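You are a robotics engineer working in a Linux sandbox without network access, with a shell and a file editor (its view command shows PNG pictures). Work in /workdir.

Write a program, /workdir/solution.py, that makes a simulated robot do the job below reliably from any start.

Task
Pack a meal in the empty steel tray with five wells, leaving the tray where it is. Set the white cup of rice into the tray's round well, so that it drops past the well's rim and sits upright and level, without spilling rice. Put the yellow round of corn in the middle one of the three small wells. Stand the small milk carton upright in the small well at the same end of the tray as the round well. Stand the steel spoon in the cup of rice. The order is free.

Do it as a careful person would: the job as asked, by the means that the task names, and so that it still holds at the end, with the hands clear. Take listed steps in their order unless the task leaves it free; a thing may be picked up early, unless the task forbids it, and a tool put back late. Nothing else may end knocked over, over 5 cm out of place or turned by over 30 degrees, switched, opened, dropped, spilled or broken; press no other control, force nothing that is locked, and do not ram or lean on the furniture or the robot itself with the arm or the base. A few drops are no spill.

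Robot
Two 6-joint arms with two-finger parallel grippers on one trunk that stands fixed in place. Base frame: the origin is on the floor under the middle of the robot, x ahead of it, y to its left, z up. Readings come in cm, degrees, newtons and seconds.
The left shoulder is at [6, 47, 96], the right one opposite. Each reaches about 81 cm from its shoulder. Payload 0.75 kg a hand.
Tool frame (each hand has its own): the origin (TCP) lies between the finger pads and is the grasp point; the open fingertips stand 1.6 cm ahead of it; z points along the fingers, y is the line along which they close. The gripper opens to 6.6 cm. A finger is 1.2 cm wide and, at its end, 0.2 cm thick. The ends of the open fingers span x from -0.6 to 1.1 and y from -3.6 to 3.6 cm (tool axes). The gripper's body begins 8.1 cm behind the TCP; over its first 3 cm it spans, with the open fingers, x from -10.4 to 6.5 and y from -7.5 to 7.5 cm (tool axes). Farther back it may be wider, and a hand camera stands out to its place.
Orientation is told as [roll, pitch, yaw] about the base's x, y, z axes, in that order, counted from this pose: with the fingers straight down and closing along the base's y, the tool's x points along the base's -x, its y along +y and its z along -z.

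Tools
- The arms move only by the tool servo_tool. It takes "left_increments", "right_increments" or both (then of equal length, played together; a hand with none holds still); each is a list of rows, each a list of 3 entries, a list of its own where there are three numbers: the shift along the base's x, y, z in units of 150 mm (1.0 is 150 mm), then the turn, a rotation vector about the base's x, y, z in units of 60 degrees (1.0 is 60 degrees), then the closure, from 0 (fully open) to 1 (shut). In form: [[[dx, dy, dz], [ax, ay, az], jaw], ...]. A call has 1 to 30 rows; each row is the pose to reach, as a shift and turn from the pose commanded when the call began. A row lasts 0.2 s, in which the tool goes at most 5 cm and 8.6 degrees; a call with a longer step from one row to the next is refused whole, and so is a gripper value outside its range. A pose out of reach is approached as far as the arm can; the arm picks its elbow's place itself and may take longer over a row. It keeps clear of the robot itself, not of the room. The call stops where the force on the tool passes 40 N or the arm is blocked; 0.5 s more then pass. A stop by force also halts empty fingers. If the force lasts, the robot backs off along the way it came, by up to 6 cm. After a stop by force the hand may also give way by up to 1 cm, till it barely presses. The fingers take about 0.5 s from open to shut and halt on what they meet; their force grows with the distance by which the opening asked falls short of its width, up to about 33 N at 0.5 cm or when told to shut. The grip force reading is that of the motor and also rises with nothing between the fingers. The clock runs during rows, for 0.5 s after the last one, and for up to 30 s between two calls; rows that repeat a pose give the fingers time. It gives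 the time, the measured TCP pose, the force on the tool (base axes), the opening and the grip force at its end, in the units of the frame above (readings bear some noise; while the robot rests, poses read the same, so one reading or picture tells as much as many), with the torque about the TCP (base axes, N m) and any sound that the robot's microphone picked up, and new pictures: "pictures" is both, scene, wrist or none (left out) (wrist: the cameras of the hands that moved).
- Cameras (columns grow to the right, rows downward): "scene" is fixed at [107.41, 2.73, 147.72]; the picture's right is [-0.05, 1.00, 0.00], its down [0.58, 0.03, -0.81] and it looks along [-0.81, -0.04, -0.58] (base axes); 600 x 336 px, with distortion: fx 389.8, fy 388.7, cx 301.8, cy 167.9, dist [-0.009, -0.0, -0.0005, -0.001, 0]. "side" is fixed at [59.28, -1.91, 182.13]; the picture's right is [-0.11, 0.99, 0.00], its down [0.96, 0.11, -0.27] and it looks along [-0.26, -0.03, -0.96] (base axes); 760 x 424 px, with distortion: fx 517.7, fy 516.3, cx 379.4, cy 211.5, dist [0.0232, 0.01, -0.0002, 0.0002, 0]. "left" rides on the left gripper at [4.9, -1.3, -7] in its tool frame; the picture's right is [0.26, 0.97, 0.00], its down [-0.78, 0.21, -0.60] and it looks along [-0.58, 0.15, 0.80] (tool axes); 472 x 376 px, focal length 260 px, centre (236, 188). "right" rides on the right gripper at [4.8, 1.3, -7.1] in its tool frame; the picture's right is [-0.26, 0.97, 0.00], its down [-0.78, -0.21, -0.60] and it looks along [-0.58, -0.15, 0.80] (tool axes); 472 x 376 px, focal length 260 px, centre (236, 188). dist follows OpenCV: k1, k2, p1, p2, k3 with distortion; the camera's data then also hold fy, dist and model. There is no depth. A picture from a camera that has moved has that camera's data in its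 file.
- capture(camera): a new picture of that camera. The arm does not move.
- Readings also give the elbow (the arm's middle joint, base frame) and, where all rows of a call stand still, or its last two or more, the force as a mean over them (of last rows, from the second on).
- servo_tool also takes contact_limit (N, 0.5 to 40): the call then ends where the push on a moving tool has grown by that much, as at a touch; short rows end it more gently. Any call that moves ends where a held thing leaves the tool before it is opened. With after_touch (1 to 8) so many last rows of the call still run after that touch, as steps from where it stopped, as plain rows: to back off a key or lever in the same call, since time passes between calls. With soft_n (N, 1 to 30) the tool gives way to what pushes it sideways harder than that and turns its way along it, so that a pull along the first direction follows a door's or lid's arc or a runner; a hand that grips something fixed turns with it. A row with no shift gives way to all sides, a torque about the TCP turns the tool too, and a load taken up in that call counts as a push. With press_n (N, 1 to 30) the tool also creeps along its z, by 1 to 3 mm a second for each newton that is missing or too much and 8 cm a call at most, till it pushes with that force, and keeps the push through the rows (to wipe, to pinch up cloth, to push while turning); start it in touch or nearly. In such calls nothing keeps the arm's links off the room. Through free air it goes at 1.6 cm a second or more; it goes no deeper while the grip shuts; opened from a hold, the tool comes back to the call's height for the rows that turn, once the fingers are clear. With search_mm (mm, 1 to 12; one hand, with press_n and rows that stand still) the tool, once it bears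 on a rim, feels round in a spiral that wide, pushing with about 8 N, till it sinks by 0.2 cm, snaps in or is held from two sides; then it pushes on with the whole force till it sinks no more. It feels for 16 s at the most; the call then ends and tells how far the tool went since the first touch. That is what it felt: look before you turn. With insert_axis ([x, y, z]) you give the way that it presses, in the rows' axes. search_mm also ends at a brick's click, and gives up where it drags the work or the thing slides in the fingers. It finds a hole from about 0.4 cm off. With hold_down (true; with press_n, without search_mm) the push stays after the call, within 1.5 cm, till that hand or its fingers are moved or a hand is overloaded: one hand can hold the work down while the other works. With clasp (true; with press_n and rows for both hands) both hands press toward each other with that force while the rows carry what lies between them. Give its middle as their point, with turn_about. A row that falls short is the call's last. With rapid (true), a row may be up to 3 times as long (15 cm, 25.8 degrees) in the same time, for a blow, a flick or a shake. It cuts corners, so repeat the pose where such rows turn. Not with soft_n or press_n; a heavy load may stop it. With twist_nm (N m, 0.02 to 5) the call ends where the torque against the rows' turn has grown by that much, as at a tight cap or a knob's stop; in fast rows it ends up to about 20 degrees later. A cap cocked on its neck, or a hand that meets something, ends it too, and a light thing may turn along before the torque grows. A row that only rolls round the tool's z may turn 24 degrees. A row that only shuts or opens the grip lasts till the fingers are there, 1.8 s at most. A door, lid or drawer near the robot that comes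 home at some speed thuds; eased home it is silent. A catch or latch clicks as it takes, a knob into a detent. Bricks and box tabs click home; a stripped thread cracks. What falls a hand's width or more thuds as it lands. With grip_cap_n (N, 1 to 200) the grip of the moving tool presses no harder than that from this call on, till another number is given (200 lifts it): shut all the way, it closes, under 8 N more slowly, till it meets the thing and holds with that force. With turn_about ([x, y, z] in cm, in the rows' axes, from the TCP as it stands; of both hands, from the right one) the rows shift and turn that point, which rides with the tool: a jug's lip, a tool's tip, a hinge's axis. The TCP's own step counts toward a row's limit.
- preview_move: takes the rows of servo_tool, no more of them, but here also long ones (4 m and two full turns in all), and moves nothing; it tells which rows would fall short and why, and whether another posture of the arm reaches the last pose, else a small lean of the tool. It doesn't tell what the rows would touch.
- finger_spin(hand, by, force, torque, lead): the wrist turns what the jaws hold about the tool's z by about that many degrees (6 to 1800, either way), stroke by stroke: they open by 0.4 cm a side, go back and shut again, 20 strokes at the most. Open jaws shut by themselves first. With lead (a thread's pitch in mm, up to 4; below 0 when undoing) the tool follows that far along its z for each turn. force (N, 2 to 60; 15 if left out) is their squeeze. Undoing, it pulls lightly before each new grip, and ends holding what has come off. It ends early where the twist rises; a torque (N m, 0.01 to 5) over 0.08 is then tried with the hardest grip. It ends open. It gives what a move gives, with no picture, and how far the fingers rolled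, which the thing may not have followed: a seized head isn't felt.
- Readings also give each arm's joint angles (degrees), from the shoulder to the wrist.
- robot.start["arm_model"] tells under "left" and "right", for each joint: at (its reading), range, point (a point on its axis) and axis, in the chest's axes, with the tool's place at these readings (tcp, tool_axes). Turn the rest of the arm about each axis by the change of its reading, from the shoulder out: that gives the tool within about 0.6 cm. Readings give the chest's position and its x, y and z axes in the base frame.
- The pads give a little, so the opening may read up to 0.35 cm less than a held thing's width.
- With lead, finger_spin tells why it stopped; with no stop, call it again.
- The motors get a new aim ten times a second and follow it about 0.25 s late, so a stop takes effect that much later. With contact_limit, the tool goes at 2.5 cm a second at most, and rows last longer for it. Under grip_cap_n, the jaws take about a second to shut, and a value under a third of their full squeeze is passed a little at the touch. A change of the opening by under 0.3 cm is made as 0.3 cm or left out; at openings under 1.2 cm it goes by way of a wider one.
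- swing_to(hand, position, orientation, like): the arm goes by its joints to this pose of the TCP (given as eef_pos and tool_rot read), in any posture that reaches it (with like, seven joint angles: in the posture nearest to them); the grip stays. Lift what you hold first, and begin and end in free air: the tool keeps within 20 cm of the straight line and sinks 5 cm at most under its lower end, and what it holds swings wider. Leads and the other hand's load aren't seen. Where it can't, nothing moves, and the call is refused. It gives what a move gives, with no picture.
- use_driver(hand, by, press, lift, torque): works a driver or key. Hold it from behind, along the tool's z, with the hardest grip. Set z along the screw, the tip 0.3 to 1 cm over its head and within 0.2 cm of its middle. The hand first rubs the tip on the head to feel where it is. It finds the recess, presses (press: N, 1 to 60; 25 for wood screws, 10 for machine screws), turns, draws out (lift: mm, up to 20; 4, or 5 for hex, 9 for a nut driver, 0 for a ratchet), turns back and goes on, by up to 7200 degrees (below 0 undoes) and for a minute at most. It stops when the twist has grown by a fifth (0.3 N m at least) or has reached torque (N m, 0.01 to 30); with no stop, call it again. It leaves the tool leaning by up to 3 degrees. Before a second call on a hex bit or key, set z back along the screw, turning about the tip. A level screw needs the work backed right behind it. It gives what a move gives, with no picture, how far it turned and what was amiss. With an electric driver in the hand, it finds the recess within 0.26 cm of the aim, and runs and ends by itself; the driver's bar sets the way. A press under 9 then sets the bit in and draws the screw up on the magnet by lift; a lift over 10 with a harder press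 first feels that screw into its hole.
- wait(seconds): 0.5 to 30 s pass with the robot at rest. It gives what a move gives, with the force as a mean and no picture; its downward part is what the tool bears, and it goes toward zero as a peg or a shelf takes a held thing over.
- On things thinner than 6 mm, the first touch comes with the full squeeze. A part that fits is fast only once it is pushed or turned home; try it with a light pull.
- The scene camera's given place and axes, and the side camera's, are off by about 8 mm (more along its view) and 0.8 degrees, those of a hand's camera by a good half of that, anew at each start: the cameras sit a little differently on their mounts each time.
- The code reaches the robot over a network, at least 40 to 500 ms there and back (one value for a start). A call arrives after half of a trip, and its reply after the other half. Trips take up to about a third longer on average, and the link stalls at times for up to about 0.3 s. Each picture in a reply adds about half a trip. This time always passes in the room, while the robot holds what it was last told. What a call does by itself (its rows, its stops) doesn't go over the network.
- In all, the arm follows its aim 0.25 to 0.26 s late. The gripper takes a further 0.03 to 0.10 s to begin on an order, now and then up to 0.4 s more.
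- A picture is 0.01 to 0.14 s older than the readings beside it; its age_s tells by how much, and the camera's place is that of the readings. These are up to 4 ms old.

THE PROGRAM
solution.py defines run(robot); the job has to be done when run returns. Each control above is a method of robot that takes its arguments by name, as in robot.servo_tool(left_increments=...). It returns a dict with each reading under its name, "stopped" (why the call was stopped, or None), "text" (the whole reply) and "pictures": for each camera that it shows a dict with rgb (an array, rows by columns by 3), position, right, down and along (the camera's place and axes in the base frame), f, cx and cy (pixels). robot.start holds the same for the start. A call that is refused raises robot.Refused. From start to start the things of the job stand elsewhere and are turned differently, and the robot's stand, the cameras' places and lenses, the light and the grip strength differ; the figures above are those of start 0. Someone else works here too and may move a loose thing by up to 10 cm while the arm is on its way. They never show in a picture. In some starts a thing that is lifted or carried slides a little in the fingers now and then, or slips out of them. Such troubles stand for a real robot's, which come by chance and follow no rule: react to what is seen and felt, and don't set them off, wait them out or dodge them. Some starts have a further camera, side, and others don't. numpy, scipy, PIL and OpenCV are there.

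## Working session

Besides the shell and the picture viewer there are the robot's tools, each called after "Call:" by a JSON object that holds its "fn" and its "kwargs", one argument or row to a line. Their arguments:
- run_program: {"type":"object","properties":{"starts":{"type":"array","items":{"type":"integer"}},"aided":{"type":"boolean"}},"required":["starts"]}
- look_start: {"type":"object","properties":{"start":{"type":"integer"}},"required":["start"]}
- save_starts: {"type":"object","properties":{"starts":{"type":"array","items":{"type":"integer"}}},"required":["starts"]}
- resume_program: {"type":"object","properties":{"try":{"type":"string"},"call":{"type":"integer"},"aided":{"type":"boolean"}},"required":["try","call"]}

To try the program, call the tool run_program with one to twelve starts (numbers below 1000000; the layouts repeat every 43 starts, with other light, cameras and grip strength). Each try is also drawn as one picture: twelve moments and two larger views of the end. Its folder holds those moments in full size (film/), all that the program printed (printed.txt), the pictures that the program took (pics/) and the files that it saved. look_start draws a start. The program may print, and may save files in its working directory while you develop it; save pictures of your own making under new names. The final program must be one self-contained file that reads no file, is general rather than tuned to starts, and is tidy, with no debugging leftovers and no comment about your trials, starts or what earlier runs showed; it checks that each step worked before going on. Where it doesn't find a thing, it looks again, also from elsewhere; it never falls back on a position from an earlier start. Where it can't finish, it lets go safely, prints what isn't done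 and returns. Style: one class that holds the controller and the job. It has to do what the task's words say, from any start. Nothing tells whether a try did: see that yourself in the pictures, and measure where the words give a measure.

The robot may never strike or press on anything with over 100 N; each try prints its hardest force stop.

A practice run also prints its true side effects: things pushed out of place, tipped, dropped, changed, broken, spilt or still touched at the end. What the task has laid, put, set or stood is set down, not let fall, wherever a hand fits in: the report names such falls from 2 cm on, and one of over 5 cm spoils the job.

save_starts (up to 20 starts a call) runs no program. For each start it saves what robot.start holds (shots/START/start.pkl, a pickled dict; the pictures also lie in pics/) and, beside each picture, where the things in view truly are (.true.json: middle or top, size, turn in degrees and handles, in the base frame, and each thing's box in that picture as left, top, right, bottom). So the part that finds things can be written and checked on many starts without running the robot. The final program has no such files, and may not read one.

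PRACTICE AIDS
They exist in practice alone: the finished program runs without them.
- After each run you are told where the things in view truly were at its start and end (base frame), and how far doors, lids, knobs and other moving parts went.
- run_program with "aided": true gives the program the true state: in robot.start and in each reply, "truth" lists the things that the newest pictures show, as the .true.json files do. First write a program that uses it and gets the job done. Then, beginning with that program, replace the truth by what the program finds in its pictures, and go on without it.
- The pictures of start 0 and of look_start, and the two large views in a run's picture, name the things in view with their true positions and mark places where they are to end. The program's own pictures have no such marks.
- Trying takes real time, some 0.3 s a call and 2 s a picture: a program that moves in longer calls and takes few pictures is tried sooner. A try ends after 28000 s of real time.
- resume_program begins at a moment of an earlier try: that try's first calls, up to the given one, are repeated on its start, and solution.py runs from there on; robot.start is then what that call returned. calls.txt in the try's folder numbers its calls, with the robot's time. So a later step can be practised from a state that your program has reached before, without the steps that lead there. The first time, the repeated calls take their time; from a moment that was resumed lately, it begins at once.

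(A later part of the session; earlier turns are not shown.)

```bash
cd /workdir && cat src/4_control.py
```

```text
# ---------------------------------------------------------------- the robot and the job

class Setback(Exception):
    """A step did not work out; the job goes on from a fresh look."""


# Unknowns of the calibration, six to a block, with the spread that each has at first.
UNKNOWNS = {"tray": (2, 2, 0.01, 0.01, 0.01, 3),
            "scene": (1, 1, 1, 0.7, 0.7, 0.7), "side": (1, 1, 1, 0.7, 0.7, 0.7),
            **{(hand, "joints"): (1.1, 1.1, 1.1, 2, 2.5, 2) for hand in HANDS},
            **{(hand, "mount"): (0.4, 0.4, 0.4, 0.4, 0.4, 0.4) for hand in HANDS},
            **{(name, "play"): (0.1, 0.1, 0.1, 0.2, 0.2, 0.2) for name in HANDS},
            **{(name, "play"): (0.1, 0.1, 0.1, 0.05, 0.05, 0.05) for name in ("scene", "side")}}
BLOCK = {key: slice(6 * i, 6 * i + 6) for i, key in enumerate(UNKNOWNS)}
SPREAD = np.concatenate(list(UNKNOWNS.values()))

COLOURS = {"corn": "yellow", "carton": "blue", "cup": "white", "spoon": "plain"}
# Shares of a thing that show its colour, and the factors that these put on its likeness.
# The carton's blue foot may be shaded or turned away, so it counts for little.
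COLOUR_FACTOR = {"corn": ((0, 0.5), (0, 1)), "carton": ((0, 0.5), (0.85, 1)),
                 "cup": ((0.5, 0.78), (0.4, 1)), "spoon": ((0.45, 0.65), (0.5, 1))}
VIVID = ("corn", "carton")
WELL_OF = {"corn": "middle", "cup": "round", "carton": "corner"}

# How far a thing may be from a guess of its pose, as spreads of shift and turn.
ON_COUNTER = (0.6, 0.6, 0.05, 0.1, 0.1, 5)
CLOSE_UP = (0.7, 0.7, 0.25, 0.3, 0.3, 5)
LOOSE = (0.8, 0.8, 0.5, 5, 5, 6)
# Likenesses from which a thing is taken as seen: where it was expected, and anywhere.
CONFIRMED, FOUND = 0.28, 0.38

# How each thing is held: the opening on the way there, the squeeze, the usual width and the
# widths that tell of a sound grip, how much wider the fingers go to let go, how far it may
# slide and turn in them (tool axes), and the larger sinks and swings that are looked for.
GRIP = {"corn": Record(approach=OPENING, force=5, width=4.8, least=4.0, most=5.2, release=0.7,
                       slide=(0.3, 0.1, 0.3, 1, 3, 1), sinks=(1,), swings=()),
        "cup": Record(approach=4.6, force=25, width=1.5, least=0.8, most=2.3, release=1.6,
                      slide=(0.4, 0.3, 0.5, 4, 5, 4), sinks=(), swings=(15, 30, 45, 60)),
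        "carton": Record(approach=OPENING, force=10, width=4.0, least=2.7, most=4.4, release=1.6,
                         slide=(0.3, 0.1, 0.3, 1, 3, 1), sinks=(1, 2), swings=(-15, 15, -30, 30, -50, 50)),
        "spoon": Record(approach=2.8, force=25, width=1.1, least=0.45, most=1.7, release=1.8,
                        slide=(0.5, 0.1, 0.3, 1, 3.5, 2), sinks=(1.5,), swings=(-18, 18, -36, 36))}
CUP_PINCH = 4.5                         # from the cup's axis
HIGHEST_HOLD = {"corn": 3.1, "cup": 6.35, "carton": 8.7}        # of the fingertips over a thing's base
PARKED = {hand: shift(27, -33 * MIRROR[hand], 114) @ pointing(50 * MIRROR[hand], 0) for hand in HANDS}
LOOK_DISTANCE = 10.0
LIFT = 7.0
SPOON_LEAN, SPOON_FOOT = 20.0, 0.8
TURN_COST = 0.0005                      # to a plan's score, for each degree that the hand turns
BLOCKED = 18.0                          # N upward on a sinking tool, more than friction makes
MOST_TRIES = 9                          # for each thing
MOST_STEPS = 70


class MealPacker:
    def __init__(self, robot):
        self.robot = robot
        self.readings = dict(robot.start)
        pictures = robot.start["pictures"]
        self.fixed_cameras = [name for name in ("scene", "side") if name in pictures]
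        self.mount = {h: inverse(self.read_pose(h)) @ camera_pose(pictures[h]) for h in HANDS}
        self.blank_view = {h: make_view(h, pictures[h]) for h in HANDS}      # in the tool frame
        for hand, view in self.blank_view.items():
            view.pose = self.mount[hand]
            for side in (-1, 1):
                cover(view, finger_points(OPENING, side), 10)
        self.aim = {h: self.read_pose(h) for h in HANDS}
        self.closure = {h: 1 - self.width(h) / OPENING for h in HANDS}
        self.state = np.zeros(len(SPREAD))
        self.covariance = np.diag(SPREAD ** 2)
        self.tray_found_at = None
        self.usual_tray_fit = 0.0   # in the fixed cameras
        self.station = None         # the near corner of the cup sealer's foot
        self.poses = {}             # where the things are, as far as that is known
        self.last_seen = {}         # where the things were that have to be found again
        self.parked = set()
        self.held = {}              # hand: (name, the thing's pose in the tool frame)
        self.unchecked = None       # (hand, name) from letting go till the result is seen
        self.surveys = 0
        self.tries = dict.fromkeys(THINGS, 0)
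        self.failed_picks = {name: [] for name in THINGS}       # tool poses

    # ------------------------------------------------------------ readings

    def read_pose(self, hand):
        roll, pitch, yaw = self.readings[f"{hand}_tool_rot"]
        return (shift(*self.readings[f"{hand}_eef_pos"])
                @ spin("z", yaw) @ spin("y", pitch) @ spin("x", roll) @ POINTING_DOWN)

    def joints(self, hand):
        return np.delete(np.array(self.readings[f"{hand}_joint angles"], float), 2)

    def width(self, hand):
        return self.readings[f"{hand}_grip_width"]

    def corrected(self, hand, read, joints, state):
        """Where a tool truly is that reads this pose at these joint angles."""
        true = forward(hand, joints + state[..., BLOCK[hand, "joints"]])[2]
        return stepped(true @ inverse(forward(hand, joints)[2]) @ read, state[..., BLOCK[hand, "play"]])

    def tool(self, hand):
        return self.corrected(hand, self.read_pose(hand), self.joints(hand), self.state)

    # ------------------------------------------------------------ calibration

    def tray_pose(self, state):
        return stepped(self.tray_found_at, state[..., BLOCK["tray"]])

    def view_tool(self, view, state):
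        return self.corrected(view.name, view.given @ inverse(self.mount[view.name]), view.joints, state)

    def view_pose(self, view, state):
        if view.name not in HANDS:
            return stepped(view.given, state[..., BLOCK[view.name]] + state[..., BLOCK[view.name, "play"]])
        error = shift(*FINGERTIP) @ pose_of(state[..., BLOCK[view.name, "mount"]]) @ shift(*-FINGERTIP)
        return self.view_tool(view, state) @ error @ self.mount[view.name]

    def forget(self, key):
        part = BLOCK[key]
        self.state[part] = 0
        self.covariance[part] = self.covariance[:, part] = 0
        self.covariance[part, part] = np.diag(SPREAD[part] ** 2)

    def loosen_tray(self):
        """Allows for a nudge that the tray may have had."""
        self.covariance[BLOCK["tray"], BLOCK["tray"]] += np.diag(np.square((0.2, 0.2, 0, 0, 0, 0.6)))

    def calibrate(self, view, edge, pose_at, least):
        """Kalman update from a thing of known pose in the view; tells how well its edges fit."""
        states = self.state + 0.01 * np.vstack([np.zeros(len(SPREAD)), np.eye(len(SPREAD))])
        cameras, things = self.view_pose(view, states), pose_at(states)
        view.pose, pose = cameras[0], things[0]
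        slope = step_between(pose, view.pose @ inverse(cameras[1:]) @ things[1:]).T / 0.01
        spread = slope @ self.covariance @ slope.T + 1e-6 * np.eye(6)
        size = np.sqrt(np.linalg.eigvalsh(spread[:3, :3])[-1])
        slack = np.clip(size / 4, 0.1, 0.5)
        steps = scatter(2 * spread, 4000 if size > 0.8 else 600)
        support, in_sight = np.mean(edge_support(view, stepped(pose, steps), edge[::2], slack), -1)
        if in_sight[0] < (0.35 if size > 0.8 else 0.15):
            return 0.0
        fits = [fit_edges([(view, edge)], pose, spread, (slack, slack / 2, 0.06, 0.04), steps[k])
                for k in np.argsort(-support)[:5 if size > 0.8 else 2]]
        support, in_sight = np.mean(edge_support(view, stepped(pose, np.array([f[0] for f in fits])), edge, 0.08), -1)
        step, left = fits[support.argmax()]
        quality = support.max() / max(in_sight[support.argmax()], 0.1)
        if quality > least and surprise(step, spread) < 36:
            gain = self.covariance @ slope.T @ np.linalg.inv(spread)
            self.state = self.state + gain @ step
            self.covariance = self.covariance - gain @ (spread - left) @ gain.T
            view.pose = self.view_pose(view, self.state)
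        return quality

    def place_view(self, view, fingers=False):
        """Sets the view's camera pose, as well as the open fingers and the tray in it allow."""
        self.forget((view.name, "play"))
        free = view.free
        if fingers and view.name in HANDS:
            view.free = np.ones_like(free)
            self.calibrate(view, finger_edges(OPENING), lambda states: self.view_tool(view, states), 0.4)
        if self.tray_found_at is not None:
            view.free = free.copy()
            loads = [(name, self.tool(hand) @ in_hand) for hand, (name, in_hand) in self.held.items()]
            for name, pose in loads + list(self.poses.items()):
                if name in ("cup", "carton"):
                    cover(view, carry(pose, hull_points(name)), 2)
            # From high above, the counter's glare can wash out the tray's outline.
            edge = WELL_EDGES if view.name == "side" else TRAY_EDGES
            view.tray_fit = self.calibrate(view, edge, self.tray_pose, 0.3)
            self.poses["tray"] = self.tray_pose(self.state)
        view.free = free

    def recalibrate(self, views):
        """Goes over the views once more, from the arms' present estimate and with none of its certainty."""
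        for name in self.fixed_cameras:
            self.forget(name)
        estimate, self.covariance = self.state.copy(), np.diag(SPREAD ** 2)
        for view in views:
            self.place_view(view, True)
        self.state = self.state - self.covariance @ (estimate / SPREAD ** 2)
        for view in views:
            self.place_view(view)

    def take_view(self, name, fingers=False):
        view = make_view(name, self.robot.capture(camera=name)["pictures"][name])
        if name in HANDS:
            view.joints = self.joints(name)
        view.pose = self.view_pose(view, self.state)
        self.cover_robot(view)
        self.place_view(view, fingers)
        return view

    def cover_robot(self, view):
        for hand in HANDS:
            tool = self.tool(hand)
            for side in (-1, 1):
                cover(view, carry(tool, finger_points(self.width(hand), side)), 4)
            if hand != view.name:
                for part in HAND_PARTS:
                    cover(view, carry(tool, part), 5)
                elbow, wrist, _ = forward(hand, self.joints(hand))
                cube = block(*[(-3.5, 3.5)] * 3)
                for a, b in ((SHOULDER[hand], elbow[:3, 3]), (elbow[:3, 3], wrist[:3, 3])):
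                    cover(view, np.vstack([a + cube, b + cube]), 3)

    # ------------------------------------------------------------ free room

    @contextmanager
    def supposing(self, name, pose):
        """Has a thing at another pose, or off the map if that is None, for the time of a with block."""
        actual = self.poses
        self.poses = {key: value for key, value in {**actual, name: pose}.items() if value is not None}
        yield
        self.poses = actual

    def distance(self, points, skip=()):
        """From points to the nearest of the counter, its fixtures and the things on it."""
        flat = points.reshape(-1, 3)
        nearest = np.full(len(flat), 99.0) if "counter" in skip else flat[:, 2] - COUNTER
        for low, high in () if self.station is None else FIXTURES + self.station:
            near = np.flatnonzero(((flat > low - 9) & (flat < high + 9)).all(1))
            nearest[near] = np.minimum(nearest[near], box_distance(flat[near], low, high))
        for name, pose in {**self.last_seen, **self.poses}.items():
            if name not in skip:
                near = np.flatnonzero(abs(flat - pose[:3, 3]).max(1) < (26 if name == "tray" else 16))
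                nearest[near] = np.minimum(nearest[near], distance_to(name, carry(inverse(pose), flat[near])))
        return nearest.reshape(points.shape[:-1])

    def body_room(self, hand, tools):
        """Room around the gripper's body and the forearm, with the other hand parked."""
        elbow, wrist, _ = forward(hand, joints_for(hand, tools)[0])
        arm = elbow[:, None, :3, 3] + np.linspace(0.4, 1, 5)[:, None] * (wrist - elbow)[:, None, :3, 3]
        points = np.concatenate([carry(tools, np.vstack(HAND_PARTS)), arm], 1)
        to_other = box_distance(carry(inverse(PARKED[other_hand(hand)]), points), (-12, -9, -26), (8, 9, 3))
        room = np.minimum(self.distance(points), to_other)
        room[:, -arm.shape[1]:] -= 4.5
        return room.min(1)

    def finger_room(self, tools, width, skip=()):
        points = np.vstack([finger_points(width, side) for side in (-1, 1)])
        return self.distance(carry(tools, points), skip).min(1)

    def room(self, hand, tools):
        """Room around the hand as it is now, with what it holds."""
        room = np.minimum(self.body_room(hand, tools), self.finger_room(tools, self.width(hand)))
        if hand in self.held:
            name, in_hand = self.held[hand]
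            room = np.minimum(room, self.distance(carry(tools @ in_hand, hull_points(name))).min(1))
        return room

    # ------------------------------------------------------------ motion

    def servo(self, hand, aims, **options):
        """Plays the aims as rows. Tells why the robot stopped short, if it did."""
        for first in range(0, len(aims), 25):
            part = aims[first:first + 25]
            rows = [[(s[:3] / 15).tolist(), (s[3:] / 60).tolist(), self.closure[hand]]
                    for s in step_between(self.aim[hand], part)]
            reply = self.robot.servo_tool(**{f"{hand}_increments": rows}, **options)
            self.readings.update(reply)
            if reply["stopped"] or "out of reach" in reply["text"]:
                self.aim[hand] = self.read_pose(hand)
                return reply["stopped"] or "fell short of its aim"
            self.aim[hand] = part[-1]
        return None

    def play(self, hand, path, pace):
        """Follows a finely sampled path, as far as the arm can, at up to pace cm a row."""
        path = forward(hand, np.minimum(joints_for(hand, self.within_reach(hand, path))[0], JOINTS_END))[2]
        for _ in range(3):
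            stop = self.servo(hand, paced(path, pace))
            if not stop:
                return
            self.log("stop", hand, stop[:90], self.joints(hand))
            # Only in a stretched arm can the joints' friction alone read as a force that stops it.
            if "force" not in stop or self.joints(hand)[2] > 62:
                break
            nearest = norm(step_between(self.aim[hand], path) * (1, 1, 1, 0.3, 0.3, 0.3)).argmin()
            path = np.concatenate([self.aim[hand][None], path[nearest:]])
        raise Setback(f"the {hand} arm {stop.split(';')[0]}")

    def route(self, hand, start, goal, level):
        """Tool poses from start to goal over what is in the way. level: only turn about the vertical."""
        def leg(a, b, count):
            share = np.linspace(0, 1, count)[:, None]
            if level:
                tools = stepped(a, share * step_between(a, b))
            else:
                qa, qb = joints_for(hand, a)[0], joints_for(hand, b)[0]
                tools = forward(hand, qa + share * (qb - qa))[2]
            tools[:, :3, 3] = wrist_point(a) + share * (wrist_point(b) - wrist_point(a)) + HAND * tools[:, :3, 2]
            return tools

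        best, best_score = None, -np.inf
        for k, height in enumerate([0] + list(max(start[2, 3], goal[2, 3]) + np.array([0, 2, 4, 7, 10, 15, 21]))):
            a, b = (self.above(hand, end, height - end[2, 3]) if height > end[2, 3] else end for end in (start, goal))
            path = np.concatenate([leg(start, a, 8), leg(a, b, 50), leg(b, goal, 8)])
            room = self.room(hand, path)
            ends = min(room[0], room[-1], 1.0)
            score = min(room[8:-8].min(), 3.0) + 2 * min(room.min() - ends, 0) - 0.05 * k
            score += min(joints_for(hand, path)[1].min() + 1, 0)
            if score > best_score:
                best, best_score = path, score
        return best, best_score

    def stays_level(self, name):
        """Whether a thing is to be carried with no more tilt than it has."""
        poses = {**self.poses, **{each: self.tool(hand) @ in_hand for hand, (each, in_hand) in self.held.items()}}
        return name == "cup" or (name != "spoon" and not lying(poses[name]))

    def travel(self, hand, goal, pace=3.5):
        """A long move through free air; it ends within a centimetre or two of the goal."""
        self.forget((hand, "play"))
        self.parked.discard(hand)
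        level = hand in self.held and self.stays_level(self.held[hand][0])
        path, score = self.route(hand, self.tool(hand), goal, level)
        if score < 0.3:
            raise Setback(f"no free way for the {hand} arm")
        path = forward(hand, joints_for(hand, path)[0] - self.state[BLOCK[hand, "joints"]])[2]
        # The soft joints leave the tool low after a rise and high after a descent.
        share = np.linspace(0, 1, len(path))[:, None]
        lead = np.maximum(1 - 6 * share, 0) * step_between(path[0], self.aim[hand])
        lead[:, 2] += np.interp(share[:, 0], (0, 0.1, 0.85, 1), (0, 1.2, 1.2, 0))
        self.play(hand, stepped(path, lead), pace)
        lead = step_between(self.read_pose(hand), self.aim[hand])
        self.aim[hand] = stepped(self.read_pose(hand), np.clip(lead, (-1, -1, -2.5, -4, -4, -4), (1, 1, 3, 4, 4, 4)))

    def within_reach(self, hand, tools, spare=0.3):
        """Draws tool poses in, at their own height, till the arm has this much reach to spare."""
        x, y, z = np.moveaxis(wrist_point(tools) - SHOULDER[hand], -1, 0)
        excess = np.maximum(1 - np.sqrt(np.maximum((REACH - spare) ** 2 - z * z, 1)) / np.hypot(x, y), 0)
        return shift(-x * excess, -y * excess) @ tools

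    def creep(self, hand, goal, tries=1, within=0.15):
        """A short straight move by what is missing to the goal, made again while it falls short.

        Tells whether the way was free: False where the tool has come down on something.
        """
        for attempt in range(tries):
            missing = step_between(self.tool(hand), goal)
            if attempt and max(norm(missing[:3]), norm(missing[3:]) / 12) < within * max(1, attempt - 1):
                break
            self.play(hand, stepped(self.aim[hand], np.linspace(0, 1, 12)[:, None] * missing), 1.5)
            if self.readings[f"{hand}_force"][2] > BLOCKED:
                return False
        return True

    def touch_down(self, hand, direction, seconds):
        """Lets the tool sink along a direction till it, or what it holds, bears lightly on something."""
        before = self.read_pose(hand)
        stop = self.servo(hand, np.array([self.aim[hand]] * round(seconds / 0.2)),
                          press_n=3, insert_axis=direction.tolist())
        if not stop:
            self.aim[hand] = stepped(self.aim[hand], step_between(before, self.read_pose(hand)))

    def grip(self, hand, opening, force=200):
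        self.closure[hand] = float(np.clip(1 - opening / OPENING, 0, 1))
        for _ in range(3):
            if not self.servo(hand, np.array([self.aim[hand]] * 3), grip_cap_n=force):
                break

    def rise(self, hand, height=LIFT + 2):
        self.creep(hand, self.above(hand, self.tool(hand), height))

    def above(self, hand, tools, height=LIFT):
        """Poses above these, drawn in toward the shoulder where the arm is too short for them."""
        return self.within_reach(hand, lifted(tools, height), 1.9)

    def vantage(self, hand, points, distance, direction):
        """A free tool pose whose camera sees the points from about that far, along about that direction."""
        tools = pointing(*grid(np.arange(-180, 180, 15), (-20, -10, 0, 15, 30, 45), np.arange(-180, 180, 30)))
        sight = tools[:, :3, :3] @ self.mount[hand][:3, :3] @ (0, -0.25, 0.97)
        tools[:, :3, 3] = points.mean(0) - distance * sight - tools[:, :3, :3] @ self.mount[hand][:3, 3]
        joints, spare = joints_for(hand, tools)
        blank = self.blank_view[hand]
        seen = sample(blank.free, project(blank, carry(inverse(tools), points))[0]).mean(1)
        score = (sight @ direction / norm(direction) + 0.7 * seen + 0.02 * np.minimum(spare, 5)
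                 - 0.0003 * abs(joints - self.joints(hand)).sum(1))
        order = [k for k in np.argsort(-score) if spare[k] > 2.5 and sight[k, 2] < -0.45][:60]
        if order:
            for tool in tools[order][self.room(hand, tools[order]) > 3][:5]:
                if self.route(hand, self.tool(hand), tool, False)[1] > 0.5:
                    return tool
        return None

    def park(self, hand):
        if hand not in self.parked:
            self.travel(hand, PARKED[hand])
            self.parked.add(hand)
```

```bash
cd /workdir && cat src/5_job.py src/6_plan.py
```

```text
    # ------------------------------------------------------------ finding the tray and the fixtures

    def find_tray(self, views, yaws):
        """Takes the place on which the views agree most."""
        found = np.array([peak for view in views for peak in peaks(
            match_map(edge_map(view, COUNTER + TRAY_DECK)[0], TRAY_EDGES, yaws, 0.3), yaws, 1, 3)])
        alike = (norm(found[:, None, :2] - found[:, :2]) < 6) & (abs(wrap(found[:, None, 2] - found[:, 2])) < 15)
        x, y, yaw, _ = found[(alike @ found[:, 3] ** 2 + found[:, 3] ** 2).argmax()]
        self.tray_found_at = standing(x, y, yaw)
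        self.forget("tray")
        for view in views:
            self.place_view(view)

    def fixed_views(self):
        """New views of the fixed cameras. If the tray has left its place in them, it is found anew."""
        state, covariance, tray = self.state.copy(), self.covariance.copy(), self.poses["tray"]
        packed = [name for name in THINGS if self.in_place(name)]
        views = [self.take_view(name) for name in self.fixed_cameras]
        if np.mean([view.tray_fit for view in views]) < 0.8 * self.usual_tray_fit:
            self.state, self.covariance = state, covariance
            self.find_tray(views, yaw_of(tray) + np.arange(-40, 41, 5))
            self.log("tray anew", "tray", self.poses["tray"], step_between(tray, self.poses["tray"]))
            for name in packed:
                self.poses[name] = self.poses["tray"] @ inverse(tray) @ self.poses[name]
        return views

    def find_station(self, views):
        """Slides the sealer and the counter's front edge till they lie on the views' orange and edges."""
        shape = np.vstack([block(*(np.linspace(a + 0.5, b - 0.5, n) for a, b, n in zip(low, high, (6, 6, 2))))
                           for low, high in SEALER])
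        corners = block(np.arange(35, 70, 0.5), np.arange(-55, -12), [COUNTER])
        fronts, edge = shift(corners[:, 0] + COUNTER_FRONT, 0, COUNTER), line_edge((0, -35, 0), (0, 35, 0), 2)
        score = 0.0
        for view in views:
            orange = (2 * colour_mask(view, "orange") - 1) * view.free
            score += sample(orange, project(view, corners[:, None] + shape)[0]).mean(1)
            score += 0.2 * edge_support(view, fronts, edge, 0.3)[0].mean(1)
        self.station = corners[score.argmax()]

    # ------------------------------------------------------------ finding the things

    def unhidden(self, view, points, name):
        """Which points the view sees past the tray, the fixtures and the other things."""
        toward = view.pose[:3, 3] - points
        reach = np.minimum(np.geomspace(0.5, 45, 26)[:, None], norm(toward))
        rays = points + reach[..., None] * toward / norm(toward)[:, None]
        return self.distance(rays, (name, "spoon")).min(0) > -0.15

    def sights(self, name, pose, views):
        """(view, the thing's edges that can show in it) for the views that see it at this pose."""
        pairs = []
        for view in views:
            edge = own_edges(name, carry(inverse(pose), view.pose[None, :3, 3])[0])
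            points = carry(pose, edge[:, :3])
            if sample(view.free, project(view, points)[0]).sum() > 8:
                edge = edge[self.unhidden(view, points, name)]
                if len(edge) > 8:
                    pairs.append((view, edge))
        return pairs

    def likeness(self, name, pose, views):
        """How well the views bear out the thing at this pose: near 1 if they all show it, 0 if none."""
        agreeing, seen, coloured, shown = np.zeros(2), np.zeros(2), 1.0, 1.0
        for view, edge in self.sights(name, pose, views):
            support, in_sight = edge_support(view, pose, edge, 0.1)
            parts = np.array([first_part(name, edge), ~first_part(name, edge)])
            agreeing += parts @ support
            seen += parts @ in_sight
            points = carry(pose, coloured_points(name, carry(inverse(pose), view.pose[None, :3, 3])[0]))
            if len(points):
                pixels = project(view, points)[0]
                weight = sample(view.free, pixels) * self.unhidden(view, points, name)
                coloured += sample(colour_mask(view, COLOURS[name]), pixels) @ weight
                shown += weight.sum()
        weight = seen / (seen + 20) + 1e-6
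        share = np.maximum(agreeing / (seen + 10), 0.01)
        shape = (share ** (weight / weight.sum())).prod() * min(1.0, 0.75 + weight.min())
        return shape * np.interp(coloured / shown, *COLOUR_FACTOR[name])

    def fit_thing(self, name, guess, views, spread):
        """The thing's pose near a guess, and its likeness there.

        spread: six spreads of a step as for stepped, or rows of such steps that it may have made.
        """
        spread = np.diag(spread) if np.ndim(spread) == 1 else spread
        covariance = spread.T @ spread
        sights = self.sights(name, guess, views)
        if not sights:
            return guess, 0.0
        steps = scatter(covariance, 600)
        slack = np.clip(np.sqrt(covariance.diagonal()[:3].max()) / 4, 0.1, 0.3)
        support = sum(edge_support(view, stepped(guess, steps), edge, slack)[0].sum(1) for view, edge in sights)
        fits = []
        for k in {0, (support * (1 - 0.02 * surprise(steps, covariance))).argmax()}:
            step = steps[k]
            for slacks in ((slack, 0.1), (0.06, 0.04)):
                step = fit_edges(self.sights(name, stepped(guess, step), views), guess, covariance, slacks, step)[0]
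            fits.append((step, self.likeness(name, stepped(guess, step), views)))
        step, likeness = max(fits, key=lambda fit: fit[1] - 0.004 * surprise(fit[0], covariance))
        return stepped(guess, step), likeness

    def colour_map(self, colour, views, z):
        """For each cell of the counter, how much the views agree on a colour at height z."""
        votes, seen = 0.0, 0.5
        for view in views:
            pixels = project(view, map_points(COUNTER + z))[0]
            votes = votes + sample(colour_mask(view, colour) * view.free, pixels)
            seen = seen + sample(view.free, pixels)
        return cv2.GaussianBlur(votes / seen, (0, 0), 1.2 / CELL)

    def guesses(self, name, views, within):
        """Likely poses of a thing that stands as it should, in the cells of the map that within marks."""
        height, edge, yaws = {"cup": (CUP_HEIGHT, CUP_EDGES, [0]),
                              "corn": (CORN_HEIGHT, CORN_EDGES, [0]),
                              "carton": (CARTON[2], CARTON_EDGES[CARTON_EDGES[:, 2] == CARTON[2]], range(0, 180, 10)),
                              "spoon": (0.55, SPOON_EDGES, range(0, 360, 4))}[name]
        maps = [edge_map(view, COUNTER + height) for view in views]
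        field = sum(edges for edges, _ in maps) / (sum(free for _, free in maps) + 1)[..., None]
        part = first_part(name, edge)
        first, second = (match_map(field, edges, yaws, 0.2) for edges in (edge[part], edge[~part]))
        scores = (first + second + 2 * np.minimum(first, second)) / 4
        if name in VIVID:
            scores += self.colour_map(COLOURS[name], views, 2.0)
        else:
            scores -= 0.25 * self.colour_map("any", views, height)
        skip = ("counter", *THINGS) + ("tray",) * (name in self.last_seen and name != "spoon")
        free = (self.distance(map_points(COUNTER), skip) > 0.5) & (MAP_X > self.station[0] + COUNTER_FRONT - 2)
        scores[:, ~(free & within)] = -1
        return [standing(x, y, yaw) for x, y, yaw, _ in peaks(scores, yaws, 8 if name == "spoon" else 4, 2.5)]

    def fallen_guesses(self, name, views):
        """Likely poses of the corn or the carton on its side, near where its colour shows."""
        x, y, _, _ = peaks(self.colour_map(COLOURS[name], views, 3.0)[None], [0], 1, 0)[0]
        near = np.arange(-2.5, 2.6, 0.5)
        dx, dy, yaw, face = grid(near, near, np.arange(0, 360, 10), (0, 90) if name == "carton" else (0,))
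        height = CORN_RADIUS if name == "corn" else np.where(face, CARTON[0], CARTON[1]) / 2
        poses = standing(x + dx, y + dy, yaw, COUNTER + height) @ spin("x", 90) @ spin("z", face) @ shift(z=-1.8)
        edge = CARTON_EDGES if name == "carton" else CORN_EDGES
        support = sum(edge_support(view, poses, edge[::2], 0.25)[0].sum(1) for view in views)
        return list(poses[np.argsort(-support)[:6]])

    def search(self, name, views, within=True):
        """The likeliest pose of a thing in the views, and its likeness."""
        guesses = self.guesses(name, views, within)
        fits = [self.fit_thing(name, guess, views, ON_COUNTER) for guess in guesses]
        if name in self.last_seen:
            fits.append(self.fit_thing(name, self.last_seen[name], views, LOOSE))
            if name in VIVID:
                fits += [self.fit_thing(name, guess, views, CLOSE_UP) for guess in self.fallen_guesses(name, views)]
            if name == "spoon" and self.in_place("cup"):
                fits.append(self.fit_standing_spoon(views))
        return likeliest(fits)

    def believe(self, name, fit, least):
        """Puts a thing on the map if its likeness is good enough, and else takes it off."""
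        pose, likeness = fit
        self.log("believe" if likeness > least else "doubt", name, pose, likeness)
        if likeness > least:
            self.poses[name] = pose
            self.last_seen.pop(name, None)
        elif name in self.poses:
            self.last_seen[name] = self.poses.pop(name)
        return likeness > least

    def locate(self, name):
        """Looks for a thing around where it was last seen, then all over the counter."""
        if name in self.last_seen:
            x, y = self.last_seen[name][:2, 3]
            around = block(x + np.linspace(-10, 10, 5), y + np.linspace(-10, 10, 5), [COUNTER + 2])
            hand = min(HANDS, key=lambda hand: abs(SHOULDER[hand][1] - y))
            for each in HANDS:
                self.park(each)
            views = self.fixed_views()
            for direction in (DOWN, (0.6, 0, -1), (0, 0.7 * MIRROR[hand], -1), (0, -0.5 * MIRROR[hand], -1)):
                views += self.look_from(hand, around, 30, direction)
                if len(views) > len(self.fixed_cameras) + 1 and self.believe(
                        name, self.search(name, views, cells_near(self.last_seen[name], 18)), FOUND):
                    return
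        self.tries[name] += 3 * (self.surveys > 0)
        views = self.survey()
        for each in THINGS:
            if each not in self.poses:
                self.believe(each, self.search(each, views), FOUND if self.surveys == 1 else CONFIRMED)

    def look_from(self, hand, points, distance, direction, fingers=False):
        tool = self.vantage(hand, points, distance, np.asarray(direction, float))
        if tool is None:
            return []
        self.travel(hand, tool)
        return [self.take_view(hand, fingers)]

    def survey(self):
        """Views of the tray and the counter from all cameras, each time from somewhat elsewhere."""
        aside = np.array((0, (0, 0.5, -0.5)[self.surveys % 3], 0))
        for hand in HANDS:
            self.grip(hand, OPENING)
            self.park(hand)
        views = [self.take_view(name, True) for name in (*self.fixed_cameras, *HANDS)]
        self.find_tray(views, np.arange(0, 360, 5))
        self.find_station(views)
        for hand in HANDS:
            m = MIRROR[hand]
            tray = carry(self.poses["tray"], TRAY_EDGES[::10, :3])
            front = self.station[0] + COUNTER_FRONT
            strip = block(front + np.array([2, 8, 14]), -m * np.arange(-12, 25, 4), [COUNTER])
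            side = block(front + np.arange(2, 31, 7), -m * np.arange(10, 41, 6), [COUNTER + 3])
            for points, distance, direction in ((tray, 32, (0, 0, -1)), (tray, 32, (0.2, m, -1)),
                                                (strip, 32, aside + (0.3, 0, -1)), (side, 34, aside + DOWN)):
                views += self.look_from(hand, points, distance, direction, True)
            self.park(hand)
        self.recalibrate(views)
        self.find_station(views)
        self.usual_tray_fit = np.mean([view.tray_fit for view in views if view.name not in HANDS])
        self.surveys += 1
        return views


    # ------------------------------------------------------------ planning

    def well(self, name):
        """The pose of a thing that stands in the middle of its well."""
        return self.poses["tray"] @ shift(*WELLS[WELL_OF[name]][:2], TRAY_FLOOR)

    def margin(self, hand, ways, width, slack=0.0):
        """How safe the ways (arrays of tool poses) are: 1 with ample room and reach, 0 or less with none."""
        shape = ways[0].shape[:-2]
        ways = [tools.reshape(-1, 4, 4) for tools in ways]
        margin = np.minimum(np.min([joints_for(hand, tools)[1] for tools in ways], 0) / 1.5, 1)
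        for tools in ways:
            ok = margin > 0
            if ok.any():
                fingers = self.finger_room(lifted(tools[ok], slack), width)
                room = np.minimum((fingers + 0.1) / 0.7, self.body_room(hand, tools[ok]) / 1.6)
                margin[ok] = np.minimum(margin[ok], room)
        return np.where(margin > 0, margin, -1).reshape(shape)

    def pick_margin(self, hand, name, tools):
        """The margin for coming down the fingers' line to a grip, and for lifting from it."""
        ways = [backed(tools, d) for d in (0, 2, 5, LOOK_DISTANCE)] + [lifted(tools, 3), self.above(hand, tools)]
        margin = self.margin(hand, ways, GRIP[name].approach, 0.8 * (name == "spoon"))
        if name == "cup":
            # Should it slip, it swings through under the fingers; the counter must not end there.
            landing = 2 * (tools @ shift(*PINCH))[..., 0, 3] - self.poses[name][0, 3]
            margin = np.minimum(margin, np.interp(landing - self.station[0] - COUNTER_FRONT, (0, 4), (0.55, 1)))
        return margin

    def put_margin(self, hand, name, tools):
        ways = [lifted(tools, h) for h in (0, 2, 4)] + [self.above(hand, tools)]
        ways += [lifted(tools, -1), backed(tools, 3), withdrawn(tools)] if name == "spoon" else [unhooked(tools)]
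        with self.supposing(name, None):
            return self.margin(hand, ways, GRIP[name].width + GRIP[name].release)

    def grips(self, name):
        """Tool poses in the thing's frame by (azimuth about its axis, kind of grip), and each kind's cost.

        With a roll of 0 the camera is on the hand's lower side, from where it sees less.
        """
        if name == "spoon":
            along, tilt, roll = grid((-3.0, -4.5, -6.0), (-15, 0, 15, 30, 45), (0, 180))
            grips = shift(along, 0, 0.3 * abs(np.sin(np.radians(tilt)))) @ pointing(0, tilt, roll) @ shift(*-FINGERTIP)
            return grips[None], 0.002 * abs(tilt - 20) - 0.03 * along + 0.1 * (roll == 0)
        height, tilt, roll, side = grid({"corn": (2.7, 3.1), "cup": (5.6, 6.1), "carton": (7.2, 8.0)}[name],
                                        (0, 15, 25, 35, 40, 45, 50, 55) + (65, 75, 85, 95) * int(lying(self.poses[name])),
                                        (0, 180), (-1, 1) if name == "cup" else (0,))
        azimuths = np.arange(0, 360, 90 if name == "carton" else 15)
        grips = (spin("z", azimuths)[:, None] @ shift(0, side * CUP_PINCH, height)
                 @ pointing(0, tilt, roll) @ shift(*-PINCH))
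        return grips, 0.003 * tilt * (1 + (roll == 0)) + 0.25 * (height - height.min())

    def goals(self, hand, name, spot):
        """Poses in which a thing may be let go, how far above its rest each is, and each one's cost.

        spot is a place on the counter, or None for the place that the job gives it.
        """
        if name == "spoon" and spot is None:
            azimuth, face = grid(np.arange(0, 360, 10), (0, 180))
            foot = CUP_INSIDE - 0.35 - (CUP_HEIGHT - SPOON_FOOT) * np.tan(np.radians(SPOON_LEAN))
            goals = (shift(*self.poses["cup"][:2, 3], COUNTER + TRAY_FLOOR) @ spin("z", azimuth)
                     @ shift(foot, 0, SPOON_FOOT) @ spin("y", 90 + SPOON_LEAN) @ spin("x", face)
                     @ shift(-SPOON_END, 0, -0.6))
            return goals, 0.0 * azimuth, 0.0 * azimuth
        # The corn lies deep in its well: where the hand doesn't fit, it is let go a little early.
        early = (0.8, 1.4) if name == "spoon" else (0, 0.6, 1.2) if name == "corn" and spot is None else (0,)
        nearer = (0,) if spot is not None else (0, 0.4) if name == "cup" else (0, 0.8)
        azimuth, early, nearer = grid(np.arange(0, 360, 15), early, nearer)
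        rest = self.well(name) if spot is None else spot
        toward = (SHOULDER[hand] - rest[:3, 3])[:2]
        goals = shift(*(nearer * toward[:, None] / norm(toward)), early) @ rest @ spin("z", azimuth)
        return goals, early, 0.3 * early + 0.4 * nearer + 0.08 * (azimuth % 90 > 0)

    def best_move(self, hand, name, picks, taking, grips, cost, spot, turn_cost):
        """Pairs the picks, by (azimuth, kind of grip), with the goals that the same kind of grip reaches."""
        goals, early, goal_cost = self.goals(hand, name, spot)
        puts = goals[:, None] @ grips
        putting = self.put_margin(hand, name, puts)
        taking, before, after = taking[:, None], joints_for(hand, picks)[0][:, None], joints_for(hand, puts)[0]
        margin = np.minimum(taking, putting)
        turn = turn_between(picks[:, None], puts)
        if self.stays_level(name):
            margin = np.where((turn < 140) & (abs(before - after)[..., 5] < 170), margin, -1)
        # A stretched elbow and a straight wrist make the arm less exact.
        strain = sum(0.004 * np.maximum(62 - joints[..., 2], 0) + 0.002 * np.maximum(45 - joints[..., 4], 0)
                     for joints in (before, after))
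        repeated = sum(0.15 * (turn_between(picks[:, None], pick) < 20) for pick in self.failed_picks[name])
        score = margin + 0.1 * (taking + putting) - cost - goal_cost[:, None] - turn_cost * turn - strain - repeated
        i, j, k = np.unravel_index(score.argmax(), score.shape)
        return Record(hand=hand, name=name, spot=spot, pick=picks[i, k], put=puts[j, k], early=early[j],
                      margin=margin[i, j, k], score=score[i, j, k])

    def plan_move(self, name, spot=None):
        """The best way for either hand to take a thing to its place, or to a spot on the counter."""
        grips, cost = self.grips(name)
        picks = self.poses[name] @ grips
        plans = []
        for hand in HANDS:
            taking = self.pick_margin(hand, name, picks)
            kinds = taking.max(0) >= min(taking.max(), 0)
            plans.append(self.best_move(hand, name, picks[:, kinds], taking[:, kinds],
                                        grips[0, kinds], cost[kinds], spot, TURN_COST))
        return max(plans, key=lambda plan: plan.score)

    def plan_put(self, hand, spot, turn_cost=TURN_COST):
        """The best way to set down what the hand holds, as it lies in the fingers now.

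        It may come down a little tilted: it rights itself when let go.
        """
        name, in_hand = self.held[hand]
        grip = inverse(in_hand)
        tilt, twist = grid((0, -2, 2, -5, 5, -8, 8), (0, -5, 5))
        twists = spin("x", 4 * twist) if name == "spoon" else spin("z", twist)
        grips = twists @ pose_of(np.outer(tilt, (0, 0, 0, *grip[:3, 1]))) @ grip
        picks = np.broadcast_to(self.tool(hand), (1, *grips.shape))
        return self.best_move(hand, name, picks, np.ones((1, len(grips))), grips,
                              0.012 * tilt ** 2 + (0.04 if name == "spoon" else 0.002) * abs(twist), spot, turn_cost)

    def free_spots(self, name, count, near=None):
        """Places on the counter with room for a thing: the best for both arms first, or those near a pose."""
        inward, across, height = grid(np.arange(7, 34, 2), np.arange(6, 53, 2), [0])
        spots = self.station + np.column_stack([COUNTER_FRONT + inward, across, height])
        free = self.distance(spots + (0, 0, 1), ("counter", name)) - norm(hull_points(name)[:, :2]).max()
        if near is None:
            cost = 0.4 * np.maximum(np.max([norm(spots - SHOULDER[hand]) for hand in HANDS], 0) - 64, 0)
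        else:
            cost = 0.25 * norm((spots - near[:3, 3])[:, :2]) + 0.8 * np.maximum(13 - inward, 0)
        merit = np.where(free > 1.5, np.minimum(free, 7) - cost, -np.inf)
        for _ in range(count):
            k = merit.argmax()
            if np.isfinite(merit[k]):
                merit[norm(spots - spots[k]) < 5] = -np.inf
                yield standing(*spots[k, :2])

    def plan_relay(self, name):
        """Plans to a free spot of the counter, from which the thing goes to its place more safely."""
        plans = []
        for spot in self.free_spots(name, 6):
            first = self.plan_move(name, spot)
            with self.supposing(name, lifted(first.put @ inverse(first.pick) @ self.poses[name], -first.early)):
                second = self.plan_move(name)
            first.margin, first.score = min(first.margin, second.margin), min(first.score, second.score) - 0.3
            plans.append(first)
            if first.margin > 0.9:
                break
        return plans

    def choose_plan(self, names):
        """The plan for the first of these things that can be moved safely."""
        for name in names:
            plans = [self.plan_move(name)]
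            if plans[0].score < 0.45:
                plans += self.plan_relay(name)
            plan = max(plans, key=lambda plan: plan.score)
            if plan.margin > 0:
                return plan
            self.tries[name] += 2
        for name in names:
            self.last_seen[name] = self.poses.pop(name)
        raise Setback(f"there is no safe way to move the {' or the '.join(names)}")
```

```bash
cd /workdir && cat src/7_act.py
```

```text
    # ------------------------------------------------------------ picking

    def adjust(self, plan):
        """Looks at the thing that is to be picked, and moves the planned grip along with it."""
        name, before = plan.name, self.poses[plan.name]
        views = [self.take_view(plan.hand)]
        pose, likeness = self.fit_thing(name, before, views, CLOSE_UP)
        rival, rival_likeness = self.search(name, views, cells_near(before, 11))
        self.log("rival", name, rival, rival_likeness)
        # A thing that is found at its place again and again is given the benefit of the doubt.
        benefit = 0.03 * self.tries[name]
        if rival_likeness > likeness + benefit and norm(rival[:3, 3] - pose[:3, 3]) > 0.8:
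            likeness = 0.0
        if not self.believe(name, (pose, likeness), max(CONFIRMED + 0.03 - benefit, 0.15)):
            raise Setback(f"the {name} is no longer where it was")
        plan.pick = pose @ inverse(before) @ plan.pick

    def sink(self, hand, goal, tries, within):
        if not self.creep(hand, goal, tries, within):
            raise Setback(f"the {hand} hand came down on something")

    def pick(self, plan):
        hand, name, grip = plan.hand, plan.name, GRIP[plan.name]
        self.park(other_hand(hand))
        self.failed_picks[name].append(plan.pick)
        self.travel(hand, backed(plan.pick, LOOK_DISTANCE))
        self.adjust(plan)
        self.grip(hand, min(grip.approach + 1.5, OPENING))
        self.sink(hand, backed(plan.pick, 4), 2, 0.4)
        self.adjust(plan)
        self.grip(hand, grip.approach)
        self.sink(hand, backed(plan.pick, 2), 2, 0.25)
        if name == "spoon":
            self.creep(hand, lifted(plan.pick, 0.7), 3, 0.2)
            self.touch_down(hand, DOWN, 4.5)
        else:
            self.sink(hand, plan.pick, 3, 0.15)
        self.log("at grip", name, step_between(plan.pick, self.tool(hand)))
        self.grip(hand, 0, grip.force)
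        self.log("shut", name, self.width(hand), self.readings[f"{hand}_grasp_force"])
        rest = self.poses.pop(name)
        self.held[hand] = name, inverse(self.tool(hand)) @ rest
        self.check_grip(hand)
        self.rise(hand)
        self.look_at_load(hand)
        self.failed_picks[name].pop()
        self.put_back_if_slid(hand, rest)
        self.bring_inward(hand)

    def put_back_if_slid(self, hand, rest):
        """A thing that hangs by its very top is set straight down, to be taken anew."""
        name, in_hand = self.held[hand]
        pose = self.tool(hand) @ in_hand
        hold = (inverse(in_hand) @ shift(*FINGERTIP))[2, 3]
        if hold > HIGHEST_HOLD.get(name, np.inf) and angle_from_up(pose[:3, 2]) < 12 and self.tries[name] < 5:
            back = shift(*(rest - pose)[:3, 3]) @ self.tool(hand)
            self.lower(Record(hand=hand, spot=rest, put=back, early=0))
            raise Setback(f"the {name} has slid to the fingertips")

    def bring_inward(self, hand):
        """Takes a load away from the counter's front edge while it is still low."""
        name, in_hand = self.held[hand]
        steps = block(np.arange(10), np.arange(-10, 11, 2), [0])
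        tools = shift(*steps.T) @ self.tool(hand)
        below = carry(tools @ in_hand, hull_points(name)) * (1, 1, 0) + (0, 0, COUNTER + 1)
        to_edge = below[..., 0].min(1) - self.station[0] - COUNTER_FRONT
        to_things = self.distance(below, ("counter",)).min(1)
        merit = np.minimum(np.minimum(to_edge, to_things + 2), 8) - 0.2 * norm(steps)
        merit[(self.room(hand, tools) < 2.5) | (joints_for(hand, tools)[1] < 1.5)] = -np.inf
        best = merit.argmax()
        self.log("inward", name, steps[best], to_edge[0], to_edge[best], to_things[best])
        if to_edge[0] < 5 and steps[best, 0] > 1:
            self.travel(hand, tools[best], 2.0)

    def holds(self, hand):
        return hand in self.held and GRIP[self.held[hand][0]].least < self.width(hand) < GRIP[self.held[hand][0]].most

    def check_grip(self, hand):
        if not self.holds(hand):
            raise Setback(f"the {self.held[hand][0]} is not in the {hand} hand")

    def fit_load(self, name, tool, pose, views):
        """The pose of a held thing that may have slid or swung in the fingers, and its likeness."""
        pinch = tool @ shift(*PINCH)
        # The cup swings down about its rolled lip, the other things about the line of the grip.
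        axis = np.cross(pose[:3, 2], pose[:3, 3] - pinch[:3, 3]) if name == "cup" else pinch[:3, 1]
        grip = GRIP[name]
        changes = [np.zeros(6), *((*sink * DOWN, 0, 0, 0) for sink in grip.sinks),
                   *((0, 0, 0, *swing * axis / norm(axis)) for swing in grip.swings)]
        best = pose, 0.0
        for change in changes:
            rest = inverse(pinch) @ stepped(pinch, change) @ inverse(pinch) @ pose
            spread = 100 * step_between(pinch @ rest, pinch @ pose_of(np.diag(grip.slide) / 100) @ rest)
            fitted, likeness = self.fit_thing(name, pinch @ rest, views, spread)
            best = likeliest([best, (fitted, likeness - any(change) * (0.15 if name == "spoon" else 0.08))])
            if best[1] > 0.5:
                break
        return best

    def look_at_load(self, hand):
        """Sees how the held thing lies in the fingers now."""
        self.check_grip(hand)
        views = self.fixed_views() + [self.take_view(hand)]
        name, in_hand = self.held[hand]
        if name == "spoon" and "cup" in self.poses:
            # The edges of the cup and of the rice behind it would pass for the spoon's.
            for view in views:
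                cover(view, carry(self.poses["cup"], hull_points("cup")), 2)
        tool = self.tool(hand)
        pose, likeness = self.fit_load(name, tool, tool @ in_hand, views)
        if likeness > CONFIRMED:
            self.held[hand] = name, inverse(tool) @ pose
        self.log("load", name, tool @ self.held[hand][1], likeness, step_between(in_hand, self.held[hand][1]), self.width(hand))

    # ------------------------------------------------------------ putting

    def hover(self, hand, spot):
        """Brings the load over its goal, and returns the plan that fits what is seen from there."""
        plan = self.plan_put(hand, spot)
        height = LIFT + 2 * (plan.name == "spoon")
        for _ in range(3):
            if plan.margin <= 0:
                break
            self.travel(hand, self.above(hand, plan.put, height), 2.0)
            self.look_at_load(hand)
            plan = self.plan_put(hand, spot, 12 * TURN_COST)
            self.log("put plan", plan.name, plan)
            over = self.above(hand, plan.put, height)
            missing = step_between(self.tool(hand), over)
            if plan.margin > 0 and norm(missing[:3]) < 4 and norm(missing[3:]) < 25:
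                self.creep(hand, over)
                return plan
        raise Setback(f"the {plan.name} can't be set down as it is held")

    def lower(self, plan):
        """Sets the load down from over its goal, and lets go."""
        hand, (name, in_hand) = plan.hand, self.held[plan.hand]
        lowest = 0.5 * (plan.early == 0)
        for height, tries in ((5, 3), (2.5, 2), (lowest, 5 if plan.early else 3)):
            if not self.creep(hand, lifted(plan.put, height), tries, 0.25):
                break
        self.check_grip(hand)
        if plan.early == 0 and name == "spoon":
            self.touch_down(hand, (plan.put @ in_hand)[:3, 0], 2)
        elif plan.early == 0:
            self.touch_down(hand, DOWN, 3)
        self.log("at put", name, step_between(plan.put, self.tool(hand)), self.readings[f"{hand}_force"][2])
        if self.tool(hand)[2, 3] - plan.put[2, 3] + plan.early > 2.2:
            raise Setback(f"the {name} doesn't go down into its place")
        self.let_go(hand, plan.spot)

    def let_go(self, hand, spot):
        """Opens the fingers, no wider than need be till they are clear, and takes the hand away."""
        name, in_hand = self.held.pop(hand)
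        pose = self.tool(hand) @ in_hand
        in_cup = name == "spoon" and spot is None
        floor = COUNTER + TRAY_FLOOR * (spot is None)
        self.poses[name] = pose if in_cup else standing(*pose[:2, 3], yaw_of(pose), floor)
        self.unchecked = hand, name
        self.grip(hand, self.width(hand) + GRIP[name].release)
        self.loosen_tray()
        if in_cup:
            self.creep(hand, withdrawn(self.tool(hand)))
        else:
            self.draw_up(hand, LIFT + 2)
        self.grip(hand, OPENING)

    def draw_up(self, hand, height):
        """Takes opened fingers up from around a thing."""
        tool = self.tool(hand)
        if not np.allclose(unhooked(tool), tool):
            self.creep(hand, unhooked(tool), 2, 0.6)
        self.rise(hand, height)

    # ------------------------------------------------------------ checking

    def in_place(self, name):
        """Whether the thing was last seen as the job wants it."""
        if name not in self.poses:
            return False
        pose = self.poses[name]
        if name == "spoon":
            if not self.in_place("cup"):
                return False
            tip = carry(pose, np.array([(SPOON_END, 0, 0.6)]))[0] - self.poses["cup"][:3, 3]
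            return norm(tip[:2]) < CUP_INSIDE and tip[2] < 3.5 and angle_from_up(-pose[:3, 0]) < 55
        if name == "corn":
            middle = carry(inverse(self.well(name)) @ pose, np.array([(0, 0, CORN_HEIGHT / 2)]))[0]
            return abs(middle[:2]).max() < 2.5 and middle[2] < 3.6
        foot = (inverse(self.well(name)) @ pose)[:3, 3]
        return abs(foot[:2]).max() < 2.8 and foot[2] < 1.2 and angle_from_up(pose[:3, 2]) < 9

    def rim_break(self, view):
        """By what share the brightness of the cup's plain rim is broken at most, as by a handle across it."""
        ring = carry(self.poses["cup"], oval_edge(0, 0, CUP_HEIGHT, 4.75, 4.75, 0.1)[:, :3])
        pixels = project(view, ring)[0]
        brightness = sample(view.rgb.mean(2), pixels)
        usual = median_filter(brightness, 51, mode="wrap")
        clear = minimum_filter((sample(view.free, pixels) > 0.9) & self.unhidden(view, ring, "cup"), 9, mode="wrap")
        return (clear * abs(brightness - usual) / (usual + 0.05)).max()

    def fit_standing_spoon(self, views):
        """Finds where the spoon's handle crosses the cup's plain white rim, and fits the spoon there."""
        cup = self.poses["cup"]
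        azimuth, lean, roll, depth = grid(np.arange(0, 360, 3), np.arange(12, 52, 4), (0, 180), (0.5, 1.3))
        foot = CUP_INSIDE - (CUP_HEIGHT - depth) * np.tan(np.radians(lean))
        poses = (shift(*cup[:3, 3]) @ spin("z", azimuth) @ shift(foot, 0, depth)
                 @ spin("y", 90 + lean) @ spin("x", roll) @ shift(-SPOON_END, 0, -0.5))
        handle = SPOON_EDGES[~first_part("spoon", SPOON_EDGES)]
        mouth = carry(cup, oval_edge(0, 0, CUP_HEIGHT, CUP_FLANGE - 0.3, CUP_FLANGE - 0.3)[:, :3])
        support = sum(edge_support(cropped(view, mouth), poses, handle, 0.2)[0].sum(1) for view in views)
        pose, likeness = likeliest(self.fit_thing("spoon", poses[k], views, (0.3, 0.3, 0.4, 3, 3, 8))
                                   for k in np.argsort(-support)[:6])
        return pose, likeness * np.interp(max(map(self.rim_break, views)), (0.1, 0.3), (0.5, 1.5))

    def fit_settled(self, name, views):
        """Fits a thing as it should have come to rest, or tilted if that is much likelier."""
        if name == "spoon" and self.in_place(name):
            return self.fit_standing_spoon(views)
        level, tilted = (self.fit_thing(name, self.poses[name], views, spread) for spread in (CLOSE_UP, LOOSE))
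        return tilted if tilted[1] > level[1] + 0.08 else level

    def inspect(self, hand, name):
        """Looks at what was just set down, and at whatever else should be in its place by now."""
        names = [each for each in THINGS if each == name or self.in_place(each)]
        points = np.vstack([carry(self.poses[each], hull_points(each)) for each in names])
        views = self.look_from(hand, points, 29, DOWN) + self.fixed_views()
        for each in names:
            self.believe(each, self.fit_settled(each, views), CONFIRMED)
        self.unchecked = None

    # ------------------------------------------------------------ the job

    def log(self, *what):
        pass

    def recover(self):
        """After a setback: clears the hands of what is around them, and notes what may have moved."""
        for hand in HANDS:
            if hand in self.held and not self.holds(hand):
                name, in_hand = self.held.pop(hand)
                pose = self.tool(hand) @ in_hand
                self.last_seen[name] = standing(*pose[:2, 3], yaw_of(pose))
                self.grip(hand, min(self.width(hand) + 1.6, GRIP[name].approach))
            if hand not in self.parked:
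                self.rise(hand, float(np.clip(COUNTER + 18 - self.tool(hand)[2, 3], 1, LIFT + 2)))
                if hand not in self.held:
                    self.grip(hand, OPENING)
        self.loosen_tray()

    def unload(self, hand):
        """Sets down what a setback left in the hand: by turns in its place and on the counter."""
        name, in_hand = self.held[hand]
        self.tries[name] += 1
        spots = [None] if self.tries[name] % 2 == 0 and self.tries[name] < MOST_TRIES else []
        spots += self.free_spots(name, 12, self.tool(hand) @ in_hand)
        spot = next((spot for spot in spots if self.plan_put(hand, spot).margin > 0), spots[-1])
        self.lower(self.hover(hand, spot))

    def step(self):
        """Takes the job one move further. Tells whether there was anything left to do."""
        todo = [name for name in THINGS if not self.in_place(name) and self.tries[name] < MOST_TRIES]
        lost = [name for name in todo if name not in self.poses]
        if todo == ["spoon"] and not self.in_place("cup"):
            todo = []
        if self.held:
            self.unload(*self.held)
        elif self.unchecked:
            self.inspect(*self.unchecked)
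        elif lost:
            self.locate(lost[0])
        elif todo:
            plan = self.choose_plan([name for name in todo if name != "spoon"] or todo)
            self.log("plan", plan.name, plan)
            self.tries[plan.name] += 1
            self.pick(plan)
            self.lower(self.hover(plan.hand, plan.spot))
        else:
            return False
        return True

    def leave(self, hand):
        """Parks the hand. What it may still hold is first lowered till it bears on something."""
        if hand in self.held:
            for _ in range(4):
                self.touch_down(hand, DOWN, 5)
            self.let_go(hand, self.tool(hand))
        self.park(hand)

    def pack(self):
        troubles = (Setback, self.robot.Refused)
        for _ in range(MOST_STEPS):
            try:
                if not self.step():
                    break
            except troubles as trouble:
                print(f"Setback: {trouble}.")
                with suppress(*troubles):
                    self.recover()
        for hand in HANDS:
            with suppress(*troubles):
                self.leave(hand)
        missing = [name for name in THINGS if not self.in_place(name)]
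        print(f"Not done: the {', the '.join(missing)}." if missing else "The meal is packed.")


def run(robot):
    MealPacker(robot).pack()
```

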